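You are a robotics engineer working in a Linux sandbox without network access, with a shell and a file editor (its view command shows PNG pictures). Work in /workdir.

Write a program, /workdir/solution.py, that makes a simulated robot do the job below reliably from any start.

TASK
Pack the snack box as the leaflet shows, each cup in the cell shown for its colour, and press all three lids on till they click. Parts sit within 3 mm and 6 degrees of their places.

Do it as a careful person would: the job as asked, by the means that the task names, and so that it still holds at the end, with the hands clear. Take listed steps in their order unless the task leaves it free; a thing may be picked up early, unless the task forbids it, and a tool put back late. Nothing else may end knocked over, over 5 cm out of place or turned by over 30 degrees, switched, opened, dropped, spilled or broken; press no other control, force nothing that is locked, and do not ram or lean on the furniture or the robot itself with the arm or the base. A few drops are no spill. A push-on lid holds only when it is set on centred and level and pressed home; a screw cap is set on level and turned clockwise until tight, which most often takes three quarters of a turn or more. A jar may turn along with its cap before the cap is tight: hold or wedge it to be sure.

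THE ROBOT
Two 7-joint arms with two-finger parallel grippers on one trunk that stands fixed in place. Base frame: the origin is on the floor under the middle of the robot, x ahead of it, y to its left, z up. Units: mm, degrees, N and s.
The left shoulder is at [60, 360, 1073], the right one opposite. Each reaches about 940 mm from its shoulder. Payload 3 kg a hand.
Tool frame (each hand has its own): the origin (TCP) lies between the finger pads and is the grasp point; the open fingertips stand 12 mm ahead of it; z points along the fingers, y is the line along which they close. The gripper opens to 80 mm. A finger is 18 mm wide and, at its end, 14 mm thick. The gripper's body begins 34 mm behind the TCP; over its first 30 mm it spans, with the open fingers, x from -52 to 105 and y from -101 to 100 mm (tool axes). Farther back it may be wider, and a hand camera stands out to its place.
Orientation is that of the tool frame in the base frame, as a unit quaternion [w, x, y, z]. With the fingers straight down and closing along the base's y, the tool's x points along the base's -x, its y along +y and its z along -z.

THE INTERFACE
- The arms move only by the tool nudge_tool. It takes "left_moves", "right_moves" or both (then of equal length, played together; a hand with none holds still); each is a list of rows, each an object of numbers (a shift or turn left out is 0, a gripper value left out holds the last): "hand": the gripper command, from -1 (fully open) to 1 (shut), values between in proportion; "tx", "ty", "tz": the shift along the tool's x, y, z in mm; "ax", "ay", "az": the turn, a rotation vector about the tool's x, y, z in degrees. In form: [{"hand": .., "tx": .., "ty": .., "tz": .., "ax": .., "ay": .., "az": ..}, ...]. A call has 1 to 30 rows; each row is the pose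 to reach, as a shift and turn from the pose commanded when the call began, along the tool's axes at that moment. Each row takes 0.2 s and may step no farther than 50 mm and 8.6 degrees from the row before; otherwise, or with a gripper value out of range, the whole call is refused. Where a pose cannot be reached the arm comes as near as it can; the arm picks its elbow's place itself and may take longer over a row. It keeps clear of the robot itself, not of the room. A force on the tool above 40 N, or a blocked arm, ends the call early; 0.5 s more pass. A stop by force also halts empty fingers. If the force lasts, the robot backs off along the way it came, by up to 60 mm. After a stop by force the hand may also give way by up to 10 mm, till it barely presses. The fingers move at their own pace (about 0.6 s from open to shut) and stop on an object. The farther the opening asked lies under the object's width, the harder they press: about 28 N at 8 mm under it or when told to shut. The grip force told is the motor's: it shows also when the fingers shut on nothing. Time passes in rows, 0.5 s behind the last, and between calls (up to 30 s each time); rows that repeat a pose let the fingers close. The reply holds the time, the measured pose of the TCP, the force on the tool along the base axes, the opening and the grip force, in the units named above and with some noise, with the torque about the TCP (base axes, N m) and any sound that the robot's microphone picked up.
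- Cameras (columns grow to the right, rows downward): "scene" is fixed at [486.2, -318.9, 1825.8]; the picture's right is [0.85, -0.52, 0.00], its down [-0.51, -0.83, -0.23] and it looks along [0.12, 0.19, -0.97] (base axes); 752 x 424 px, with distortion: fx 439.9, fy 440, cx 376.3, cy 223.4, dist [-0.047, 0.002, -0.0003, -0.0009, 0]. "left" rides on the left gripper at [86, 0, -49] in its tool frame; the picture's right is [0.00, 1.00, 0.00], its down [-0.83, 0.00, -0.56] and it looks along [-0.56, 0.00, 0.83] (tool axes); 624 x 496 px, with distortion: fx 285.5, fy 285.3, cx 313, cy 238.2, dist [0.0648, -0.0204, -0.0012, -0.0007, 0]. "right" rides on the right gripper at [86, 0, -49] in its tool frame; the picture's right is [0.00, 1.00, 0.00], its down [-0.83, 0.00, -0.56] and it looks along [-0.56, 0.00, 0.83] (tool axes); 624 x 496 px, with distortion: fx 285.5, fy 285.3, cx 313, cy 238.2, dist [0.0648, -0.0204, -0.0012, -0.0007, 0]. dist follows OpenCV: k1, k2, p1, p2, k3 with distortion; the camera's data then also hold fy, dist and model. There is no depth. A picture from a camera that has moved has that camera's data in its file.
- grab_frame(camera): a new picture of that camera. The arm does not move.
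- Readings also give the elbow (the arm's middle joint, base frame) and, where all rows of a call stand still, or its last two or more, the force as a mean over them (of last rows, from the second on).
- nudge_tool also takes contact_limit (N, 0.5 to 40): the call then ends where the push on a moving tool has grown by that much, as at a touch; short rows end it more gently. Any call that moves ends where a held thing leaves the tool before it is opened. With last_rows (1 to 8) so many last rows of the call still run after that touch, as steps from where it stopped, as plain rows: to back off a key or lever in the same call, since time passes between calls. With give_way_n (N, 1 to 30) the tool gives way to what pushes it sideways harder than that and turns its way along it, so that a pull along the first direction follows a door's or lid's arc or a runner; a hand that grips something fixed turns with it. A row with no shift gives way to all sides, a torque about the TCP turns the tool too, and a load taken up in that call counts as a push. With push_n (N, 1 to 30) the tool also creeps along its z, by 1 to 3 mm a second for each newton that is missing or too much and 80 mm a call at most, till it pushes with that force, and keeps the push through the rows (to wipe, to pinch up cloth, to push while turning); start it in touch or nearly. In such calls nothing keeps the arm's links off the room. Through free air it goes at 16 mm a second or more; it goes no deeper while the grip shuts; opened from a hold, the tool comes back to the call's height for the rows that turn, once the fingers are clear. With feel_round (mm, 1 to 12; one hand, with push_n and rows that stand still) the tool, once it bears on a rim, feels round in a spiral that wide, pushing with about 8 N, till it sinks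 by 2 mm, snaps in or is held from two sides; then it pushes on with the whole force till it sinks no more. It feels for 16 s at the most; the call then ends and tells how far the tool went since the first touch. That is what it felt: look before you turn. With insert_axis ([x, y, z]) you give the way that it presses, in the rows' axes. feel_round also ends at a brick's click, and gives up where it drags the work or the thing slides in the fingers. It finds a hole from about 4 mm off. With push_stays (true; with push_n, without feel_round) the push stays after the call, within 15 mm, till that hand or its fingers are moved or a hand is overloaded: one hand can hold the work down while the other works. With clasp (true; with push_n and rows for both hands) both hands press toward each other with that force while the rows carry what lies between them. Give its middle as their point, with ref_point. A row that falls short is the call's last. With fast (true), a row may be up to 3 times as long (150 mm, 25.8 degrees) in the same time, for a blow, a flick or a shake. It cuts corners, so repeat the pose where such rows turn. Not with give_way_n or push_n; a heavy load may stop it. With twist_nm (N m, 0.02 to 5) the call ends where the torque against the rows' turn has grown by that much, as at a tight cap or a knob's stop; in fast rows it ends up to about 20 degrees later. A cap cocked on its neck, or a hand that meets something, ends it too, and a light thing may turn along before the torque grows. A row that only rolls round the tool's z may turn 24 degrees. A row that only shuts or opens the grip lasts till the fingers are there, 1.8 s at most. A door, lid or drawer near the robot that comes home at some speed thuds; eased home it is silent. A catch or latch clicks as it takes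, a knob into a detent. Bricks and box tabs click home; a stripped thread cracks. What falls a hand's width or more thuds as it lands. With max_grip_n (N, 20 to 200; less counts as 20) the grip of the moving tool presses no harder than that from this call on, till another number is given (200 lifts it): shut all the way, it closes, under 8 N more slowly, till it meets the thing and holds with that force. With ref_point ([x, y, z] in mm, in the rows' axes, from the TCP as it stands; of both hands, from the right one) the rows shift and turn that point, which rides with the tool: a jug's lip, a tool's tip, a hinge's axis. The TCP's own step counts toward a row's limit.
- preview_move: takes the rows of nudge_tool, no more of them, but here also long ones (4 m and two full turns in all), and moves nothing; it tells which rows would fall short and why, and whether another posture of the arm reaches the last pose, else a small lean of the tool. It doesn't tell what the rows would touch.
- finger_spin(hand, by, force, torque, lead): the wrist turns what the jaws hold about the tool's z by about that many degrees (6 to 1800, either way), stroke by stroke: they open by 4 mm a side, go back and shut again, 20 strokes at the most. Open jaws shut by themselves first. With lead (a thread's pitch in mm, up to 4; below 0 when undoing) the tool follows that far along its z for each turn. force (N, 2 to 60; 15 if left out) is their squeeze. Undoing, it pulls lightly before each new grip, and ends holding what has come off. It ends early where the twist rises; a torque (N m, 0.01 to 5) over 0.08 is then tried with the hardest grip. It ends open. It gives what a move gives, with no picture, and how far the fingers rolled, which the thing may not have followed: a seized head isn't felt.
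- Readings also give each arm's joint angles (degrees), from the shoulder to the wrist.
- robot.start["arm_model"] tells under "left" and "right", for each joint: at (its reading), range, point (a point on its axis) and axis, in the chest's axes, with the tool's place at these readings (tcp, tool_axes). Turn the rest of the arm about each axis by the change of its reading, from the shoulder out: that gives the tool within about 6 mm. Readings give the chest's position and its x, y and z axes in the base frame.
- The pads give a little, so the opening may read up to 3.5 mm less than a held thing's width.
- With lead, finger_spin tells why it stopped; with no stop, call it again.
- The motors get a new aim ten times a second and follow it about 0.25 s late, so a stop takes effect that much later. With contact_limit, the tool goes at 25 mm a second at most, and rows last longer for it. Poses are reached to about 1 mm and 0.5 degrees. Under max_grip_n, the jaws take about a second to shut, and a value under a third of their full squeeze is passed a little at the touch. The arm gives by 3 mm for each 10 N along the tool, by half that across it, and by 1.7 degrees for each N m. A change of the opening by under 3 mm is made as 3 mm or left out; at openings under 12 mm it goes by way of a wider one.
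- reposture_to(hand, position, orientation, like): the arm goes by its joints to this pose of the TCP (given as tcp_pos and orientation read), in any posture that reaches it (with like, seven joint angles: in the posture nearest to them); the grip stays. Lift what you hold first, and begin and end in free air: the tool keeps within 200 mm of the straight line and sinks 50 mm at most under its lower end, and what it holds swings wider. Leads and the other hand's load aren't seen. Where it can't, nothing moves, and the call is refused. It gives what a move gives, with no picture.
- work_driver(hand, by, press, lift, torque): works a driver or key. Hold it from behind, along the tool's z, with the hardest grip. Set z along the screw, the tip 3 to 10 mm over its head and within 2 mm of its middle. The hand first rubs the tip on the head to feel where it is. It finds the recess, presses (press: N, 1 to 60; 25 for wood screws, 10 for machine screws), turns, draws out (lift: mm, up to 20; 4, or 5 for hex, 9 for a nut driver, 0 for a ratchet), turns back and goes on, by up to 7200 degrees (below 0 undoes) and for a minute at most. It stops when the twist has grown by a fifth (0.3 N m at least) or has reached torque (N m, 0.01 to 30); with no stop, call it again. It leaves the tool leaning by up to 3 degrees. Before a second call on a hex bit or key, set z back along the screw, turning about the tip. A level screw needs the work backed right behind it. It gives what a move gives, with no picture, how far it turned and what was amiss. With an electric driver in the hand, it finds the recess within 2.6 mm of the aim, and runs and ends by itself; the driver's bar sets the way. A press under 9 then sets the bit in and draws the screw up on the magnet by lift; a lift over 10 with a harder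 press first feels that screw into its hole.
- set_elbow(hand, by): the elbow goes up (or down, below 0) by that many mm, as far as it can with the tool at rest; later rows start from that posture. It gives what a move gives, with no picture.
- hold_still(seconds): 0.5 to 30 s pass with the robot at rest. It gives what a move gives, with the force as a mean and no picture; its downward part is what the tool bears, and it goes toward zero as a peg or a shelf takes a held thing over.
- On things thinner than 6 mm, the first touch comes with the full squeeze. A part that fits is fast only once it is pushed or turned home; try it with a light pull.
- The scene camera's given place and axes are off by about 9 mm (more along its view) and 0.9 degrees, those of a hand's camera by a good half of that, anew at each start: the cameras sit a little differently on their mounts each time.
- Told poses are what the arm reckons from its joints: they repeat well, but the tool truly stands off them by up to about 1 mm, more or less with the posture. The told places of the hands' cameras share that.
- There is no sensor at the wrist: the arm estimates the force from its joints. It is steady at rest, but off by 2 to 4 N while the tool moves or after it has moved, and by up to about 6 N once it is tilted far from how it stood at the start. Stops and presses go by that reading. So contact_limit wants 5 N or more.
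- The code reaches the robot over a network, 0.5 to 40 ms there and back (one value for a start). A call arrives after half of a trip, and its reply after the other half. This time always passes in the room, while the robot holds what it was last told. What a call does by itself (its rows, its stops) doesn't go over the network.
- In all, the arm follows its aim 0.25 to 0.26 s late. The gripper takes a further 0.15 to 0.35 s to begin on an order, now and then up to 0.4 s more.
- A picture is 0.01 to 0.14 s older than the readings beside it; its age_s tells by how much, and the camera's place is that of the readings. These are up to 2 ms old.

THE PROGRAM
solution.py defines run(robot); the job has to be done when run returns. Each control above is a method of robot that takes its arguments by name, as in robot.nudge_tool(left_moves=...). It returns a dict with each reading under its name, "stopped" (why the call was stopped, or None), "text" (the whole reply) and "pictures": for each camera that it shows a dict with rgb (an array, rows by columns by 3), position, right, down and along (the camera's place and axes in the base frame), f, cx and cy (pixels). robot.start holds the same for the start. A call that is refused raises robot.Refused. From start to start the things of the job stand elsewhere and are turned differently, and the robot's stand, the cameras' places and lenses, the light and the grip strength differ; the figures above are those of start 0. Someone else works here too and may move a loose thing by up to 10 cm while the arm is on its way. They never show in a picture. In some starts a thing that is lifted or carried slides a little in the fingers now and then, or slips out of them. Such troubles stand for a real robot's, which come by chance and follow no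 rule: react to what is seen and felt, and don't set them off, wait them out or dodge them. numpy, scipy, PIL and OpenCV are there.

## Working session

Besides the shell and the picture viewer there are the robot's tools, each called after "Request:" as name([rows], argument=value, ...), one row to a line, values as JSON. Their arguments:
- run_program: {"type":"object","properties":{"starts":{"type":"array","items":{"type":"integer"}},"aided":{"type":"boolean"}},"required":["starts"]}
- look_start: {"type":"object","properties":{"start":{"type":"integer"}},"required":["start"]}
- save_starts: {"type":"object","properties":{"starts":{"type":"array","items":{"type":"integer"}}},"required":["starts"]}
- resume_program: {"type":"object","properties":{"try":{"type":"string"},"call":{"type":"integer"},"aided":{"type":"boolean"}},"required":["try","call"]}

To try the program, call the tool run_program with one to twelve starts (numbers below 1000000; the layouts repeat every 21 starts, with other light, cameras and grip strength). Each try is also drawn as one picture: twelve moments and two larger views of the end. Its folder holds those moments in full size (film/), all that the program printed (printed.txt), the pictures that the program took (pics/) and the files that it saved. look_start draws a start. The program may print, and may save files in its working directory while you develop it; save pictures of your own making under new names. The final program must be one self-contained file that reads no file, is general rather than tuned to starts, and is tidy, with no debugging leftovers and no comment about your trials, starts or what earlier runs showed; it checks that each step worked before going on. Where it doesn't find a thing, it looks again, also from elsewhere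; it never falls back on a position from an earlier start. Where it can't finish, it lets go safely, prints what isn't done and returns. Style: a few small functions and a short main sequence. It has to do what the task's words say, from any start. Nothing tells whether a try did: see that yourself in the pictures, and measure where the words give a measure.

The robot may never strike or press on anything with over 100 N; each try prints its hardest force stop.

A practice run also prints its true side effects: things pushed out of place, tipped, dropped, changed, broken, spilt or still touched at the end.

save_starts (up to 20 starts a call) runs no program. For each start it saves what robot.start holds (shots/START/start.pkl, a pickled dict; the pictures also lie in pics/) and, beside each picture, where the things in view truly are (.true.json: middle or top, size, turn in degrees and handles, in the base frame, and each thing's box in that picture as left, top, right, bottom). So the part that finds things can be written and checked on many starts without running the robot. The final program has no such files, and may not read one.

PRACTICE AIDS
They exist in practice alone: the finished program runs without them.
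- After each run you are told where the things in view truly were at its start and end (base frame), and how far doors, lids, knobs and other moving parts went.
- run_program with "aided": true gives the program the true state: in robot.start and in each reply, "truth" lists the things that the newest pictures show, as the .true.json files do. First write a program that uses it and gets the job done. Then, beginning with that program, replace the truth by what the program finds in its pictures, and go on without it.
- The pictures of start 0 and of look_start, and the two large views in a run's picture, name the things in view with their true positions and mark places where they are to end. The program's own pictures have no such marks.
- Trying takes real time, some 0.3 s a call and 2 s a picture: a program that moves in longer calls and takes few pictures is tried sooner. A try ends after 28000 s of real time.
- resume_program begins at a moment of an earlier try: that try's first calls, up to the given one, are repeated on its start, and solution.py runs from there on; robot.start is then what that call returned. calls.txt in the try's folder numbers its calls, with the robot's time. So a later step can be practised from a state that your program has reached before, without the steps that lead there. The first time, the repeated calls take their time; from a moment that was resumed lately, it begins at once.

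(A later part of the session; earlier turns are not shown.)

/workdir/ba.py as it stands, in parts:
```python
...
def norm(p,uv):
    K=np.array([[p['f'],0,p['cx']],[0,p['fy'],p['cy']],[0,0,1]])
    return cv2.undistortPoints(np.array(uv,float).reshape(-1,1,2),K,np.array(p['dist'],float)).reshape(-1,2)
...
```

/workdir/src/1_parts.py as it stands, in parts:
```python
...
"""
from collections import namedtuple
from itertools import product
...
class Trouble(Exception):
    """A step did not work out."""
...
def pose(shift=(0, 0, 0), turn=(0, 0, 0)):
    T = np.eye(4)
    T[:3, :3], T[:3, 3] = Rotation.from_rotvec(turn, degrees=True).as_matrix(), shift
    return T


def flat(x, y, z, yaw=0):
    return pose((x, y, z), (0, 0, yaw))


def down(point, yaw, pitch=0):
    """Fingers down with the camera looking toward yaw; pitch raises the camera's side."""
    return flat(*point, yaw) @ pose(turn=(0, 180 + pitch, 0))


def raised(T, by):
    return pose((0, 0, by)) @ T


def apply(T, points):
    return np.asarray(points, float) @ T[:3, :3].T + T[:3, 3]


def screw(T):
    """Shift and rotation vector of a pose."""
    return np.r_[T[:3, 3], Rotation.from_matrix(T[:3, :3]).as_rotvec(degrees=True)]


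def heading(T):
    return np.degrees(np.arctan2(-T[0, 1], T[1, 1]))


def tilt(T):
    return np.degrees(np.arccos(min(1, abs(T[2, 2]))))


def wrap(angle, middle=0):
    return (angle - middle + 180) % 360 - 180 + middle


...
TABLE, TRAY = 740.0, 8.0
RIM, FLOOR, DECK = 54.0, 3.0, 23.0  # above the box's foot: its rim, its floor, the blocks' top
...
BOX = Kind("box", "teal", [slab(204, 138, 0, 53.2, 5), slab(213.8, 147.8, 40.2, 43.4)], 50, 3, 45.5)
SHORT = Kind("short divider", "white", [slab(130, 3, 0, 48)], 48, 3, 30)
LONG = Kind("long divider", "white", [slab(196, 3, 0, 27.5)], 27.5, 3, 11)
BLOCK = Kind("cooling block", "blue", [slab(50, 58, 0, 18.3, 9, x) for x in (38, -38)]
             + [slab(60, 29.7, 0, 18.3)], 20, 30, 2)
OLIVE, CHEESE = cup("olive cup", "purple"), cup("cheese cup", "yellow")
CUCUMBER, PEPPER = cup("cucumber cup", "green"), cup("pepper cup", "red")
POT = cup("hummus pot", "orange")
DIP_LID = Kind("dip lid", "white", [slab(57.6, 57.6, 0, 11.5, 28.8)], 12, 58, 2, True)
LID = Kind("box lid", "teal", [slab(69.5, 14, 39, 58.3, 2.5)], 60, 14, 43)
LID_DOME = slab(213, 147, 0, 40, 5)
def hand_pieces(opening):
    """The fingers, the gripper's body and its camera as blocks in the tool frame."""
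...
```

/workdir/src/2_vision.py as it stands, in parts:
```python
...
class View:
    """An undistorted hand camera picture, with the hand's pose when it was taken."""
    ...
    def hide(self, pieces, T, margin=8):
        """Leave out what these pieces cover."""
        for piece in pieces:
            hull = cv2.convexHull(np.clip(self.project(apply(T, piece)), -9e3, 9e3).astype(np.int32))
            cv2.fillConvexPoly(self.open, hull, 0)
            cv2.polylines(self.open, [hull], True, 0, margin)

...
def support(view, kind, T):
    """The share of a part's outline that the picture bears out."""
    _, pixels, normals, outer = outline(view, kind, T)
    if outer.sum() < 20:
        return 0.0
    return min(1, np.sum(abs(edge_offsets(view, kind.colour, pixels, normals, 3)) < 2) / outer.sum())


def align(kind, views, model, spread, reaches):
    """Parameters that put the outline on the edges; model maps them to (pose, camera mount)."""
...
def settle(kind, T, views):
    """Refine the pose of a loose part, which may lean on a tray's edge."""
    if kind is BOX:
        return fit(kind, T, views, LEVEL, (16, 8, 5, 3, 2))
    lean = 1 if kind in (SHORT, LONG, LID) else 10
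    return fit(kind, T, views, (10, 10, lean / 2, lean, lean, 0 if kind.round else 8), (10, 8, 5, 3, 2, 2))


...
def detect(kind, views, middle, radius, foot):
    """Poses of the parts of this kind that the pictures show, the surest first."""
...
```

```bash
cd /workdir; cat > src/3_arm.py <<'E'

# ---------------------------------------------------------------- moving

ROW = ("tx", "ty", "tz", "ax", "ay", "az")
CLEAR = TABLE + 82  # all that stands on the table ends below this height


class Arm:
    """One arm with its gripper and camera."""

    def __init__(self, robot, side):
        self.robot, self.side, self.sign = robot, side, 1 if side == "left" else -1
        self.read(robot.start)
        picture, camera = robot.start["pictures"][side], np.eye(4)
        camera[:3] = np.transpose([picture[key] for key in ("right", "down", "along", "position")])
        self.mount = pose(*screw(inv(self.pose) @ camera).reshape(2, 3))
        self.shoulder = np.add(robot.start["chest position"], robot.start["arm_model"][side]["point"][1])
        self.calibrated = False

    def read(self, reply):
        w, x, y, z = reply[f"{self.side}_orientation"]
        turn = Rotation.from_quat([x, y, z, w]).as_rotvec(degrees=True)
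        self.pose = pose(reply[f"{self.side}_tcp_pos"], turn)
        self.opening = reply[f"{self.side}_opening"]
        self.reply = reply

    def send(self, rows, **options):
        self.read(self.robot.nudge_tool(**{f"{self.side}_moves": rows}, **options))
        return not self.reply["stopped"]

    def yaw(self, T):
        """The hand's heading, counted so that the wrist never turns through its stop."""
        return wrap(heading(T), -65 * self.sign)

    def bearing(self, point):
        return np.degrees(np.arctan2(point[1] - self.shoulder[1], point[0] - self.shoulder[0]))

    def strain(self, T):
        """How far a pose lies beyond easy reach, in mm and degrees of the wrist."""
        along, out = T[:3, 2], T[:3, 3] - 207 * T[:3, 2] - self.shoulder
        across = out - (out @ along) * along
        twist = self.yaw(T) - self.bearing(T[:3, 3]) + 45 * self.sign
        return max(0, norm(out - 88 * across / norm(across)) - 706) + max(0, abs(twist) - 152)

    def move(self, goal, pace=40, **options):
        """Go straight to a pose, pace mm to a row; False where something ended the move."""
        for _ in range(6):
            start, way = self.pose, goal[:3, 3] - self.pose[:3, 3]
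            swing = self.yaw(goal) - self.yaw(start)
            lean = screw(inv(flat(0, 0, 0, swing) @ start) @ goal)[3:]
            count = 1 + int(max(norm(way) / pace, (abs(swing) + norm(lean)) / 8))
            rows = []
            for part in np.r_[1:count + 1, count][:30] / count:
                T = flat(0, 0, 0, swing * part) @ start @ pose(turn=lean * part)
                T[:3, 3] = start[:3, 3] + way * part
                rows.append(dict(zip(ROW, screw(inv(start) @ T).tolist())))
            if not self.send(rows, **options) or count < 30:
                break
        return not self.reply["stopped"] and norm(self.pose[:3, 3] - goal[:3, 3]) < 8

    def trim(self, goal):
        """Go to a pose nearby, as exactly as the arm can."""
        for _ in range(3):
            error = screw(inv(self.pose) @ goal)
            if norm(error[:3]) < .35 and norm(error[3:]) < .25 or not self.move(goal, 15):
                break

    def travel(self, goal, below=12, pace=40):
        """Go to a pose by a way on which what hangs below the hand clears the table's things."""
        here, low = self.pose, CLEAR + below
        near = norm(here[:2, 3] - goal[:2, 3]) < 25 and abs(self.yaw(here) - self.yaw(goal)) < 15
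        way = [goal] if near else [raised(here, low - here[2, 3])] * (here[2, 3] < low - 2) + [
            raised(goal, low - goal[2, 3])] * (goal[2, 3] < low - 2) + [goal]
        return all(self.move(T, pace) for T in way)

    def grip(self, opening):
        self.send([{"hand": float(np.clip(1 - opening / 40, -1, 1))}] * 3)

    def look(self):
        return View(self.robot.grab_frame(camera=self.side)["pictures"][self.side], self)

    def aimed(self, point, yaw, pitch, distance):
        """The pose from which the camera looks at a point."""
        T = down((0, 0, 0), yaw, pitch)
        return pose(point - apply(T @ self.mount, (0, 0, distance))) @ T

    def vantage(self, point, distance, turn=0, steepest=25):
        """The steepest view of a point that is in easy reach."""
        yaw = self.bearing(point) + turn
        poses = [self.aimed(point, yaw, pitch, distance + max(0, -pitch) * 5)
                 for pitch in range(steepest, -31, -5)]
        return min(poses, key=self.strain)

    def look_from(self, T):
        if self.opening < 75:
            self.travel(raised(self.pose, max(0, CLEAR + 12 - self.pose[2, 3])))
            self.grip(80)
        self.travel(T)
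        return self.look()

    def park(self):
        self.travel(down((430, 420 * self.sign, TABLE + 230), 0))

E
cat > src/4_job.py <<'E'

# ---------------------------------------------------------------- the table

class Bench:
    """Both arms and what they have found out about the table."""

    def __init__(self, robot):
        self.left, self.right = Arm(robot, "left"), Arm(robot, "right")
        self.box, self.loose, self.packed, self.views = None, [], [], []

    def use(self, arm):
        """Take the other arm out of the way."""
        other = self.other(arm)
        if other.pose[1, 3] * other.sign < 380:
            other.park()
        return arm

    def other(self, arm):
        return self.left if arm is self.right else self.right

    def arm_for(self, T):
        return self.use(self.left if T[1, 3] > self.box[1, 3] else self.right)

    def obstacles(self, but=None):
        """Points on the top edges of all things but the one at that pose."""
        things = self.loose + [(kind, self.box @ slot) for kind, slot in self.packed] + [(BOX, self.box)]
        return np.vstack([apply(T, top_edges(kind)) for kind, T in things
                          if but is None or norm(T[:2, 3] - but[:2, 3]) > 20] + [np.zeros(3)])

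    def in_box(self, T):
        return np.all(abs(apply(inv(self.box), T[:3, 3])[:2]) < (100, 67))


def top_edges(kind):
    rings = [piece[len(piece) // 2:] for piece in kind.pieces + [LID_DOME] * (kind is LID)]
    return np.vstack([np.linspace(a, b, 1 + int(norm(a - b) / 4), endpoint=False)
                      for ring in rings for a, b in zip(ring, np.roll(ring, 1, axis=0))])


def room(hand, opening, obstacles):
    """The least distance of the hand from the obstacles, negative where it would hit one."""
    points = apply(inv(hand), obstacles)
    return min(np.maximum(piece.min(0) - points, points - piece.max(0)).max(1).min()
               for piece in hand_pieces(opening))


def find_box(bench, arm):
    """Look for the box where it was last seen, then from farther away."""
    spots = [(650, 0, 380), (520, 0, 380), (780, 0, 380), (650, 150 * arm.sign, 380)]
    if bench.box is not None:
        spots.insert(0, (*bench.box[:2, 3], 230))
    for x, y, distance in spots:
        view = arm.look_from(arm.vantage(np.array([x, y, TABLE + 40]), distance))
        if bench.box is not None and arm.calibrated and track_box(bench, view):
            return view
        for T in detect(BOX, [view], (x, y), 350, TABLE):
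            keep_box(bench, T)
            return view
    raise Trouble("the box is not to be seen")


def keep_box(bench, T):
    """Note the box's pose; of its two like ends, the one chosen first stays ahead."""
    before = 90 if bench.box is None else heading(bench.box)
    bench.box = T @ flat(0, 0, 0, 180 * (abs(wrap(heading(T) - before)) > 90))


def track_box(bench, view):
    T = fit(BOX, bench.box, [view], (3, 3, .2, 0, 0, 2))
    if support(view, BOX, T) > .55:
        bench.box = T
    return bench.box is T


def calibrate(bench, arm):
    """Find how the camera sits on the hand from several views of the box."""
    bench.use(arm)
    told = arm.mount
    for _ in range(3):
        find_box(bench, arm)
        middle = apply(bench.box, (0, 0, 40))
        views = [arm.look_from(arm.vantage(middle, distance, turn * arm.sign, pitch))
                 for turn, pitch, distance in ((60, 15, 210), (0, 0, 300), (0, 30, 190),
                                               (-60, 15, 210), (-125, 20, 230))]
        box, arm.mount = align(
            BOX, views, lambda x: (bench.box @ flat(*x[:4]), told @ pose(x[4:7], x[7:])),
            (15, 15, 1, 3, 6, 6, 12, 1, 1, 1), (30, 20, 12, 8, 5, 3, 2, 2))
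        if min(support(view, BOX, box) for view in views) > .6:
            bench.box, arm.calibrated = box, True
            bench.views += views
            return
        arm.mount = told
    raise Trouble(f"the {arm.side} camera's pictures of the box do not agree")


LOOSE = (SHORT, LONG, BLOCK, OLIVE, CHEESE, CUCUMBER, PEPPER, POT, DIP_LID, LID)


def survey(bench, arm, kinds=LOOSE):
    """Look over this arm's side of the table and note the loose parts there."""
    bench.use(arm)
    x, y = bench.box[:2, 3] + (0, 290 * arm.sign)
    spots = [np.array([x + dx, y + dy * arm.sign, TABLE]) for dx, dy in ((-90, -50), (-30, 60), (90, 0))]
    views = [arm.look_from(arm.vantage(spot, 330)) for spot in spots]
    bench.views += views
    mine = lambda T: (T[1, 3] - bench.box[1, 3]) * arm.sign > 0
    bench.loose = [(kind, T) for kind, T in bench.loose if not (kind in kinds and mine(T))]
    bench.loose += [(kind, T) for kind in kinds for T in detect(kind, views, (x, y), 340, TABLE + TRAY)
                    if not bench.in_box(T)]


def locate(bench, kind):
    """The arm that is to fetch a part of this kind, its view of it and the part's pose."""
    for attempt in range(3):
        for guess in sorted((T for k, T in bench.loose if k is kind), key=lambda T: abs(T[1, 3] - bench.box[1, 3])):
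            arm = bench.arm_for(guess)
            view = arm.look_from(arm.vantage(apply(guess, (0, 0, kind.height)), 190))
            bench.loose = [item for item in bench.loose if item[1] is not guess]
            found = [T for T in detect(kind, [view], guess[:2, 3], 200, TABLE + TRAY) if not bench.in_box(T)]
            if found:
                T = min(found, key=lambda T: norm(T[:2, 3] - guess[:2, 3]))
                bench.loose = [(k, other) for k, other in bench.loose
                               if k is not kind or norm(T[:2, 3] - other[:2, 3]) > 20] + [(kind, T)]
                return arm, view, T
        for arm in (bench.right, bench.left):
            survey(bench, arm)
    raise Trouble(f"no {kind.name} is to be seen")


# ---------------------------------------------------------------- picking and placing

def upright(T):
    return T if tilt(T) > 4 else flat(*T[:3, 3], heading(T))


def hold(kind, pitch=0, higher=0):
    """The hand's pose on a part that it holds."""
    a = np.radians(pitch)
    return down((0, 0, kind.tips + higher + 12 * np.cos(a) + 9 * abs(np.sin(a))), 0, pitch)


def plan_grasp(bench, arm, kind, T):
    """The turn of the part's frame and the hold that leave the hand most room."""
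    obstacles, T = bench.obstacles(but=T), upright(T)

    def cost(choice):
        turn, pitch, higher = choice
        hand = T @ flat(0, 0, 0, turn) @ hold(kind, pitch, higher)
        return (3 * arm.strain(raised(hand, 25)) + 3 * arm.strain(hand) + .3 * abs(pitch) + higher
                + 3 * max(0, 6 - room(hand, kind.width + 16, obstacles))
                + 15 * abs(hand[2, 1]) + 15 * max(0, -hand[2, 0]) + abs(arm.yaw(hand)) / 90)

    turn, pitch, higher = min(product(range(0, 360, 15 if kind.round else 180),
                                      (0, 10, 20, 30, 38) if kind.round else (0,),
                                      (0, 4, 8) if kind is BLOCK else (0,)), key=cost)
    return flat(0, 0, 0, turn), hold(kind, pitch, higher)


def pick(bench, kind):
    """Take a part of this kind; gives the arm and the part's pose in its tool frame."""
    for attempt in range(5):
        arm, first, T = locate(bench, kind)
        turn, grasp = plan_grasp(bench, arm, kind, T)
        arm.travel(raised(upright(T) @ turn @ grasp, 55))
        second = arm.look()
        T = settle(kind, T, [first, second])
        note("pick", kind, T, [first, second])
        if min(support(view, kind, T) for view in (first, second)) < .55:
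            continue
        goal = upright(T) @ turn @ grasp
        arm.grip(kind.width + 16)
        arm.trim(raised(goal, 24))
        if arm.move(goal, 6, contact_limit=7):
            arm.trim(goal)
            arm.grip(kind.width - 9)
            if abs(arm.opening - kind.width) < 4:
                bench.loose = [item for item in bench.loose if norm(item[1][:2, 3] - T[:2, 3]) > 20]
                return arm, inv(grasp)
            arm.grip(kind.width + 16)
        arm.move(raised(arm.pose, 50))
    raise Trouble(f"the {kind.name} could not be gripped")


def inspect(bench, arm, kind, held):
    """Look at the box and at how the part sits in the fingers now."""
    view = arm.look()
    spread = (4, .7, 4, 2, 8, 0) if kind.round else (3, .4, 3, .4, 3, .4)
    T = fit(kind, arm.pose @ held, [view], spread, (20, 12, 8, 5, 3, 2, 2), about=arm.pose)
    note("held", kind, T, [view], arm.pose @ held)
    if support(view, kind, T) > .5:
        held = inv(arm.pose) @ T
    view.hide(kind.pieces, T)
    track_box(bench, view)
    note("box", BOX, bench.box, [view])
    return held


def place(bench, arm, kind, held, slot):
    turns = (45, 135, 225, 315) if kind.round else (0, 180)

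    def cost(turn):
        hand = bench.box @ slot @ flat(0, 0, 0, turn) @ inv(held)
        return 3 * arm.strain(hand) + abs(wrap(arm.yaw(hand) - arm.bearing(hand[:3, 3]))) / 30

    slot = slot @ flat(0, 0, 0, min(turns, key=cost))
    hover = (RIM + 22 if kind.round or kind is LID else RIM + 10) - slot[2, 3]
    below = held[2, 3]
    arm.travel(raised(bench.box @ slot @ inv(held), hover), below, 25)
    held = inspect(bench, arm, kind, held)
    goal = bench.box @ slot @ inv(held)
    arm.trim(raised(goal, hover - 5))
    arm.move(raised(goal, -3), 5, contact_limit=7)
    note("short by", arm.pose[2, 3] - goal[2, 3], arm.pose[:2, 3] - goal[:2, 3])
    arm.grip(kind.width + (5 if kind is BLOCK else 9))
    arm.move(raised(arm.pose, 45), 15)
    bench.packed.append((kind, slot))


def press(bench, arm, kind, slot):
    top = apply(bench.box @ slot, (0, 0, kind.height + 12))
    T = down(top, heading(arm.pose))
    arm.grip(0)
    arm.trim(raised(T, 16))
    arm.move(raised(T, -8), 2, contact_limit=6)
    for force in (10, 16, 22, 30):
        arm.send([{}] * 10, push_n=force)
        note("press", force, arm.pose[2, 3] - T[2, 3])
    arm.move(raised(T, 30), 15)


def pack(bench, kind, slot):
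    arm, held = pick(bench, kind)
    place(bench, arm, kind, held, slot)
    if kind in (DIP_LID, LID):
        press(bench, arm, kind, slot)
    view = find_box(bench, arm)
    T = fit(kind, bench.box @ slot, [view], (3, 3, .5, .5, .5, 3), (5, 3, 2))
    note("after", kind, T, [view], bench.box @ slot)


def shift_box(bench, goal):
    """Slide the box to a pose, holding it by the wall."""
    arm = bench.use(bench.right)
    holds = [down((x, y, BOX.tips + 12), yaw + flip) for flip in (0, 180)
             for x, y, yaw in ((0, 67.5, 0), (0, -67.5, 0), (100.5, 30, 90), (-100.5, -30, 90))]
    grasp = min(holds, key=lambda G: sum(arm.strain(T @ G) * 10 + abs(arm.yaw(T @ G)) / 30 for T in (bench.box, goal)))
    arm.travel(raised(bench.box @ grasp, 30))
    arm.grip(24)
    arm.move(bench.box @ grasp, 6, contact_limit=7)
    arm.grip(0)
    arm.move(raised(goal @ grasp, .5), 10, contact_limit=12)
    arm.grip(24)
    arm.move(raised(arm.pose, 40))
    bench.box = goal
    find_box(bench, arm)
    note("box", BOX, bench.box, [], goal)


STEPS = ([(SHORT, flat(x, 0, FLOOR, 90)) for x in (33, -33)]
         + [(BLOCK, flat(x, 0, FLOOR, 90)) for x in (-66.75, 0, 66.75)]
         + [(LONG, flat(0, 0, DECK))]
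         + [(kind, flat(x, y, DECK)) for kind, x, y in (
             (OLIVE, -66.5, 33.5), (CHEESE, 66.5, -33.5), (CUCUMBER, 66.5, 33.5), (PEPPER, -66.5, -33.5),
             (POT, 0, 33.5), (POT, 0, -33.5))]
         + [(DIP_LID, flat(0, y, DECK + 34)) for y in (33.5, -33.5)]
         + [(LID, flat(0, 0, 44))])


def run(robot):
    bench = Bench(robot)
    for arm in (bench.left, bench.right):
        calibrate(bench, arm)
        note("calib", arm.side, screw(arm.mount), desc(bench.box))
        survey(bench, arm)
    note("loose", [(k.name, desc(T)) for k, T in bench.loose])
    shift_box(bench, flat(590, 20, bench.box[2, 3], heading(bench.box) - 12))
    for kind, slot in STEPS:
        pack(bench, kind, slot)
    bench.left.park()
E
cat > src/9_dev.py <<'E'

# ---------------------------------------------------------------- practice-only logging
import pickle, sys, traceback, time
np.set_printoptions(linewidth=250, suppress=True, precision=1)
LOG, NOTES = [], []
def desc(T):
    return f"({T[0,3]:.1f},{T[1,3]:.1f},{T[2,3]:.1f}) y{heading(T):.1f} t{tilt(T):.1f}"
def note(what, *a):
    if a and isinstance(a[0], Kind):
        kind, T, views = a[:3]
        s = f"{what} {kind.name} {desc(T)} sup {[round(float(support(v, kind, T)), 2) for v in views]}"
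        if len(a) > 3: s += f" off {screw(inv(a[3]) @ T)}"
        truth = next((r['truth'] for n, k, r in LOG[::-1] if isinstance(r, dict) and 'truth' in r), None)
        if truth:
            truth = truth['things'] if isinstance(truth, dict) else truth
            mid = apply(T, (0, 0, 27 if kind is BOX else kind.height / 2))
            c = [t for t in truth if t['name'].endswith(kind.name)]
            if c:
                t = min(c, key=lambda t: norm(t['centre'] - mid))
                s += f" | true-est {t['centre'] - mid} y{t['yaw']} t{t['tilt']}"
        NOTES.append((what, kind.name, T, [(v.index, v.hand, v.arm.mount, v.gap) for v in views]))
        print(f"[{len(LOG)}] n{len(NOTES) - 1}", s)
    else:
        print(f"[{len(LOG)}]", what, *a)
_init = View.__init__
def _vinit(self, picture, arm):
    _init(self, picture, arm); self.index, self.gap = len(LOG) - 1, arm.opening
View.__init__ = _vinit
class Tap:
    def __init__(s, robot):
        s.robot, s.start, s.Refused = robot, robot.start, robot.Refused
    def __getattr__(s, name):
        def call(**kw):
            r = getattr(s.robot, name)(**kw)
            LOG.append((name, kw, r))
            odd = [l for l in r['text'].split('\n') if not l.startswith(('t:', 'left_', 'right_', 'chest', 'taken', 'left joints', 'right joints'))]
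            side = 'left' if 'left_moves' in kw else 'right'
            if odd or VERBOSE and name == 'nudge_tool' and (len(kw) > 1 or 'hand' in kw[side + '_moves'][0]):
                print(f"   [{len(LOG) - 1}] {side} t{r.get('t')}", {k: v for k, v in kw.items() if 'moves' not in k}, r.get(side + '_tcp_pos'), 'F', r.get(side + '_contact_force'), 'open', r.get(side + '_opening'), r.get(side + '_gripper_force'), ' / '.join(odd)[:230])
            return r
        return call
VERBOSE = True
_run = run
def run(robot):
    try:
        _run(Tap(robot))
    except Exception:
        traceback.print_exc(file=sys.stdout)
    pickle.dump((robot.start, LOG, NOTES), open('log.pkl', 'wb'))
    print('cpu', time.process_time())
E
sed -i 's/^Kind = namedtuple.*/@dataclass(frozen=True, eq=False)\nclass Kind:\n    name: str\n    colour: str\n    pieces: list\n    height: float\n    width: float\n    tips: float\n    round: bool = False/; s/^from collections import namedtuple/from dataclasses import dataclass/' src/1_parts.py
cat > mk.sh <<'E'
cd /workdir; cat src/[1-9]*.py > solution.py; python3 -c "import runpy; runpy.run_path('solution.py')"
E
sh mk.sh
```

```text
(no output)
```

Request:
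run_program(starts=[1], aided=true)

```text
start 1: the program ran to its end; ended at 0 s after 0 calls; force stops 0; side effects: none; picture: runs/006_start1/film.png
truly, at the start (base frame, mm): snack box middle [661.0, 0.0, 767.0], turned 8.0 degrees; cooling block middle [566.0, 359.0, 758.0], turned -75.0 degrees; cooling block middle [564.0, 247.0, 758.0], turned -90.0 degrees; cooling block middle [564.0, 159.0, 758.0], turned -90.0 degrees; short divider middle [560.0, -245.0, 772.0], turned 0.0 degrees; short divider middle [560.0, -285.0, 772.0], turned 0.0 degrees; long divider middle [600.0, -205.0, 762.0], turned 0.0 degrees; pepper cup middle [613.0, -451.0, 770.0], turned -40.0 degrees; cucumber cup middle [522.0, -347.0, 770.0], turned -90.0 degrees; cheese cup middle [606.0, -347.0, 770.0], turned -90.0 degrees; olive cup middle [508.0, -437.0, 770.0], turned -25.0 degrees; hummus pot middle [678.0, -330.0, 770.0], turned -6.0 degrees; hummus pot middle [690.0, -430.0, 770.0], turned -90.0 degrees; dip lid middle [865.0, -341.0, 746.0], turned -58.0 degrees; dip lid middle [777.0, -430.0, 754.0], turned -90.0 degrees; snack box lid middle [736.0, 247.0, 778.0], turned -90.0 degrees
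truly, at the end (base frame, mm): snack box middle [661.0, 0.0, 767.0], turned 8.0 degrees; cooling block middle [566.0, 359.0, 758.0], turned -75.0 degrees; cooling block middle [564.0, 247.0, 758.0], turned -90.0 degrees; cooling block middle [564.0, 159.0, 758.0], turned -90.0 degrees; short divider middle [560.0, -245.0, 772.0], turned 0.0 degrees; short divider middle [560.0, -285.0, 772.0], turned 0.0 degrees; long divider middle [600.0, -205.0, 762.0], turned 0.0 degrees; pepper cup middle [613.0, -451.0, 770.0], turned -40.0 degrees; cucumber cup middle [522.0, -347.0, 770.0], turned -90.0 degrees; cheese cup middle [606.0, -347.0, 770.0], turned -90.0 degrees; olive cup middle [508.0, -437.0, 770.0], turned -25.0 degrees; hummus pot middle [678.0, -330.0, 770.0], turned -6.0 degrees; hummus pot middle [690.0, -430.0, 770.0], turned -90.0 degrees; dip lid middle [865.0, -341.0, 746.0], turned -58.0 degrees; dip lid middle [777.0, -430.0, 754.0], turned -90.0 degrees; snack box lid middle [736.0, 247.0, 778.0], turned -90.0 degrees
Traceback (most recent call last):
  File "solution.py", line 770, in run
    _run(Tap(robot))
    ~~~~^^^^^^^^^^^^
  File "solution.py", line 717, in run
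    calibrate(bench, arm)
    ~~~~~~~~~^^^^^^^^^^^^
  File "solution.py", line 522, in calibrate
    bench.use(arm)
    ~~~~~~~~~^^^^^
  File "solution.py", line 460, in use
    other.park()
    ~~~~~~~~~~^^
  File "solution.py", line 444, in park
    self.travel(down((430, 420 * self.sign, TABLE + 230), 0))
    ~~~~~~~~~~~^^^^^^^^^^^^^^^^^^^^^^^^^^^^^^^^^^^^^^^^^^^^^^
  File "solution.py", line 414, in travel
    way = [goal] if near else [raised(here, low - here[2, 3])] * (here[2, 3] < low - 2) + [
                              ~~~~~~~~~~~~~~~~~~~~~~~~~~~~~~~~~^~~~~~~~~~~~~~~~~~~~~~~~
TypeError: can't multiply sequence by non-int of type 'numpy.bool'
cpu 0.412975454
```

```bash
cd /workdir && ls -la . src && cat src/1_parts.py src/3_arm.py
```

```text
.:
total 124
drwxr-xr-x  8 agent agent  4096 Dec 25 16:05 .
drwxr-xr-x 22 root  root   4096 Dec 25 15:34 ..
-rw-r--r--  1 agent agent  2095 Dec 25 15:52 ba.py
-rw-r--r--  1 agent agent  2048 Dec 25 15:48 base.py
-rw-r--r--  1 agent agent  1194 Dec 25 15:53 colstat.py
-rw-r--r--  1 agent agent  1113 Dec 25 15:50 dev.py
-rw-r--r--  1 agent agent  3650 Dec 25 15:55 dims.py
-rw-r--r--  1 agent agent   866 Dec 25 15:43 ex1.py
-rw-r--r--  1 agent agent  1891 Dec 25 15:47 ex2.py
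-rw-r--r--  1 agent agent  1551 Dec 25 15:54 meas.py
-rw-r--r--  1 agent agent   103 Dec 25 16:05 mk.sh
-rw-r--r--  1 agent agent   537 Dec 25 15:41 mont.py
-rw-r--r--  1 agent agent  1357 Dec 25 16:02 offl.py
drwxr-xr-x  2 agent agent  4096 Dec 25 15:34 pics
drwxr-xr-x  7 agent agent  4096 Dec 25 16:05 runs
drwxr-xr-x 22 agent agent  4096 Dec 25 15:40 shots
-rw-r--r--  1 agent agent 34300 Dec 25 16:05 solution.py
drwxr-xr-x  2 agent agent  4096 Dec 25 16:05 src
drwxr-xr-x  3 agent agent  4096 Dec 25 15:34 start0
-rw-r--r--  1 agent agent  1041 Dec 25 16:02 t1.py
-rw-r--r--  1 agent agent   647 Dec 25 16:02 t2.py
drwxr-xr-x  2 agent agent  4096 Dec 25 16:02 tmp
-rw-r--r--  1 agent agent  3971 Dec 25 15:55 vis0.py

src:
total 52
drwxr-xr-x 2 agent agent  4096 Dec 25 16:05 .
drwxr-xr-x 8 agent agent  4096 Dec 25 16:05 ..
-rw-r--r-- 1 agent agent  4124 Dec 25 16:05 1_parts.py
-rw-r--r-- 1 agent agent 11128 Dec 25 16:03 2_vision.py
-rw-r--r-- 1 agent agent  4718 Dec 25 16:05 3_arm.py
-rw-r--r-- 1 agent agent 11778 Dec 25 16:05 4_job.py
-rw-r--r-- 1 agent agent  2552 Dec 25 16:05 9_dev.py
"""Pack the snack box in the leaflet's order, guided by the two hand cameras.

Poses are 4x4 matrices in mm. A part's origin is the middle of its foot, x its long side.
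"""
from dataclasses import dataclass
from itertools import product

import cv2
import numpy as np
from numpy.linalg import inv, norm
from scipy.spatial.transform import Rotation


class Trouble(Exception):
    """A step did not work out."""


# ---------------------------------------------------------------- geometry

def pose(shift=(0, 0, 0), turn=(0, 0, 0)):
    T = np.eye(4)
    T[:3, :3], T[:3, 3] = Rotation.from_rotvec(turn, degrees=True).as_matrix(), shift
    return T


def flat(x, y, z, yaw=0):
    return pose((x, y, z), (0, 0, yaw))


def down(point, yaw, pitch=0):
    """Fingers down with the camera looking toward yaw; pitch raises the camera's side."""
    return flat(*point, yaw) @ pose(turn=(0, 180 + pitch, 0))


def raised(T, by):
    return pose((0, 0, by)) @ T


def apply(T, points):
    return np.asarray(points, float) @ T[:3, :3].T + T[:3, 3]


def screw(T):
    """Shift and rotation vector of a pose."""
    return np.r_[T[:3, 3], Rotation.from_matrix(T[:3, :3]).as_rotvec(degrees=True)]


def heading(T):
    return np.degrees(np.arctan2(-T[0, 1], T[1, 1]))


def tilt(T):
    return np.degrees(np.arccos(min(1, abs(T[2, 2]))))


def wrap(angle, middle=0):
    return (angle - middle + 180) % 360 - 180 + middle


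def slab(length, width, z0, z1, radius=0.0, x=0.0, y=0.0, taper=0.0):
    """Corners of a prism with rounded upright edges, its foot narrower by taper."""
    a = np.radians(np.add.outer([0, 90, 180, 270], np.linspace(0, 90, 2 + int(radius / 2.5))))
    hubs = np.array([[1, 1], [-1, 1], [-1, -1], [1, -1]]) * [length / 2 - radius, width / 2 - radius]
    rings = [(hubs[:, None] + [x, y] + r * np.dstack([np.cos(a), np.sin(a)])).reshape(-1, 2)
             for r in (radius - taper, radius)]
    return np.vstack([np.c_[ring, np.full(len(ring), z)] for ring, z in zip(rings, (z0, z1))])


# ---------------------------------------------------------------- the parts

TABLE, TRAY = 740.0, 8.0
RIM, FLOOR, DECK = 54.0, 3.0, 23.0  # above the box's foot: its rim, its floor, the blocks' top

# hue, half the hue range, least saturation
COLOURS = {"teal": (174, 22, .3), "blue": (204, 20, .15), "red": (2, 13, .55),
           "orange": (23, 10, .6), "yellow": (45, 13, .58), "green": (98, 32, .28),
           "purple": (276, 40, .22), "wood": (31, 14, .24)}

# pieces: convex outlines; width and tips: what the jaws close on, and how high they end
@dataclass(frozen=True, eq=False)
class Kind:
    name: str
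    colour: str
    pieces: list
    height: float
    width: float
    tips: float
    round: bool = False


def cup(name, colour):
    return Kind(name, colour, [slab(52, 52, 0, 43.6, 26, taper=3)], 44, 51, 33, True)


BOX = Kind("box", "teal", [slab(204, 138, 0, 53.2, 5), slab(213.8, 147.8, 40.2, 43.4)], 50, 3, 45.5)
SHORT = Kind("short divider", "white", [slab(130, 3, 0, 48)], 48, 3, 30)
LONG = Kind("long divider", "white", [slab(196, 3, 0, 27.5)], 27.5, 3, 11)
BLOCK = Kind("cooling block", "blue", [slab(50, 58, 0, 18.3, 9, x) for x in (38, -38)]
             + [slab(60, 29.7, 0, 18.3)], 20, 30, 2)
OLIVE, CHEESE = cup("olive cup", "purple"), cup("cheese cup", "yellow")
CUCUMBER, PEPPER = cup("cucumber cup", "green"), cup("pepper cup", "red")
POT = cup("hummus pot", "orange")
DIP_LID = Kind("dip lid", "white", [slab(57.6, 57.6, 0, 11.5, 28.8)], 12, 58, 2, True)
LID = Kind("box lid", "teal", [slab(69.5, 14, 39, 58.3, 2.5)], 60, 14, 43)
LID_DOME = slab(213, 147, 0, 40, 5)


def hand_pieces(opening):
    """The fingers, the gripper's body and its camera as blocks in the tool frame."""
    fingers = [slab(wide, thick, z0, z1, y=side * (opening / 2 + out))
               for side in (1, -1)
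               for wide, thick, z0, z1, out in ((18, 14, -7, 12, 7), (20, 14, -16, -7, 13),
                                                (21, 18, -36, -16, 17.5))]
    return fingers + [slab(64, 202, -90, -35), slab(104, 50, -90, -48),
                      slab(45, 50, -80, -34, x=83)]


# ---------------------------------------------------------------- moving

ROW = ("tx", "ty", "tz", "ax", "ay", "az")
CLEAR = TABLE + 82  # all that stands on the table ends below this height


class Arm:
    """One arm with its gripper and camera."""

    def __init__(self, robot, side):
        self.robot, self.side, self.sign = robot, side, 1 if side == "left" else -1
        self.read(robot.start)
        picture, camera = robot.start["pictures"][side], np.eye(4)
        camera[:3] = np.transpose([picture[key] for key in ("right", "down", "along", "position")])
        self.mount = pose(*screw(inv(self.pose) @ camera).reshape(2, 3))
        self.shoulder = np.add(robot.start["chest position"], robot.start["arm_model"][side]["point"][1])
        self.calibrated = False

    def read(self, reply):
        w, x, y, z = reply[f"{self.side}_orientation"]
        turn = Rotation.from_quat([x, y, z, w]).as_rotvec(degrees=True)
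        self.pose = pose(reply[f"{self.side}_tcp_pos"], turn)
        self.opening = reply[f"{self.side}_opening"]
        self.reply = reply

    def send(self, rows, **options):
        self.read(self.robot.nudge_tool(**{f"{self.side}_moves": rows}, **options))
        return not self.reply["stopped"]

    def yaw(self, T):
        """The hand's heading, counted so that the wrist never turns through its stop."""
        return wrap(heading(T), -65 * self.sign)

    def bearing(self, point):
        return np.degrees(np.arctan2(point[1] - self.shoulder[1], point[0] - self.shoulder[0]))

    def strain(self, T):
        """How far a pose lies beyond easy reach, in mm and degrees of the wrist."""
        along, out = T[:3, 2], T[:3, 3] - 207 * T[:3, 2] - self.shoulder
        across = out - (out @ along) * along
        twist = self.yaw(T) - self.bearing(T[:3, 3]) + 45 * self.sign
        return max(0, norm(out - 88 * across / norm(across)) - 706) + max(0, abs(twist) - 152)

    def move(self, goal, pace=40, **options):
        """Go straight to a pose, pace mm to a row; False where something ended the move."""
        for _ in range(6):
            start, way = self.pose, goal[:3, 3] - self.pose[:3, 3]
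            swing = self.yaw(goal) - self.yaw(start)
            lean = screw(inv(flat(0, 0, 0, swing) @ start) @ goal)[3:]
            count = 1 + int(max(norm(way) / pace, (abs(swing) + norm(lean)) / 8))
            rows = []
            for part in np.r_[1:count + 1, count][:30] / count:
                T = flat(0, 0, 0, swing * part) @ start @ pose(turn=lean * part)
                T[:3, 3] = start[:3, 3] + way * part
                rows.append(dict(zip(ROW, screw(inv(start) @ T).tolist())))
            if not self.send(rows, **options) or count < 30:
                break
        return not self.reply["stopped"] and norm(self.pose[:3, 3] - goal[:3, 3]) < 8

    def trim(self, goal):
        """Go to a pose nearby, as exactly as the arm can."""
        for _ in range(3):
            error = screw(inv(self.pose) @ goal)
            if norm(error[:3]) < .35 and norm(error[3:]) < .25 or not self.move(goal, 15):
                break

    def travel(self, goal, below=12, pace=40):
        """Go to a pose by a way on which what hangs below the hand clears the table's things."""
        here, low = self.pose, CLEAR + below
        near = norm(here[:2, 3] - goal[:2, 3]) < 25 and abs(self.yaw(here) - self.yaw(goal)) < 15
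        way = [goal] if near else [raised(here, low - here[2, 3])] * (here[2, 3] < low - 2) + [
            raised(goal, low - goal[2, 3])] * (goal[2, 3] < low - 2) + [goal]
        return all(self.move(T, pace) for T in way)

    def grip(self, opening):
        self.send([{"hand": float(np.clip(1 - opening / 40, -1, 1))}] * 3)

    def look(self):
        return View(self.robot.grab_frame(camera=self.side)["pictures"][self.side], self)

    def aimed(self, point, yaw, pitch, distance):
        """The pose from which the camera looks at a point."""
        T = down((0, 0, 0), yaw, pitch)
        return pose(point - apply(T @ self.mount, (0, 0, distance))) @ T

    def vantage(self, point, distance, turn=0, steepest=25):
        """The steepest view of a point that is in easy reach."""
        yaw = self.bearing(point) + turn
        poses = [self.aimed(point, yaw, pitch, distance + max(0, -pitch) * 5)
                 for pitch in range(steepest, -31, -5)]
        return min(poses, key=self.strain)

    def look_from(self, T):
        if self.opening < 75:
            self.travel(raised(self.pose, max(0, CLEAR + 12 - self.pose[2, 3])))
            self.grip(80)
        self.travel(T)
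        return self.look()

    def park(self):
        self.travel(down((430, 420 * self.sign, TABLE + 230), 0))
```

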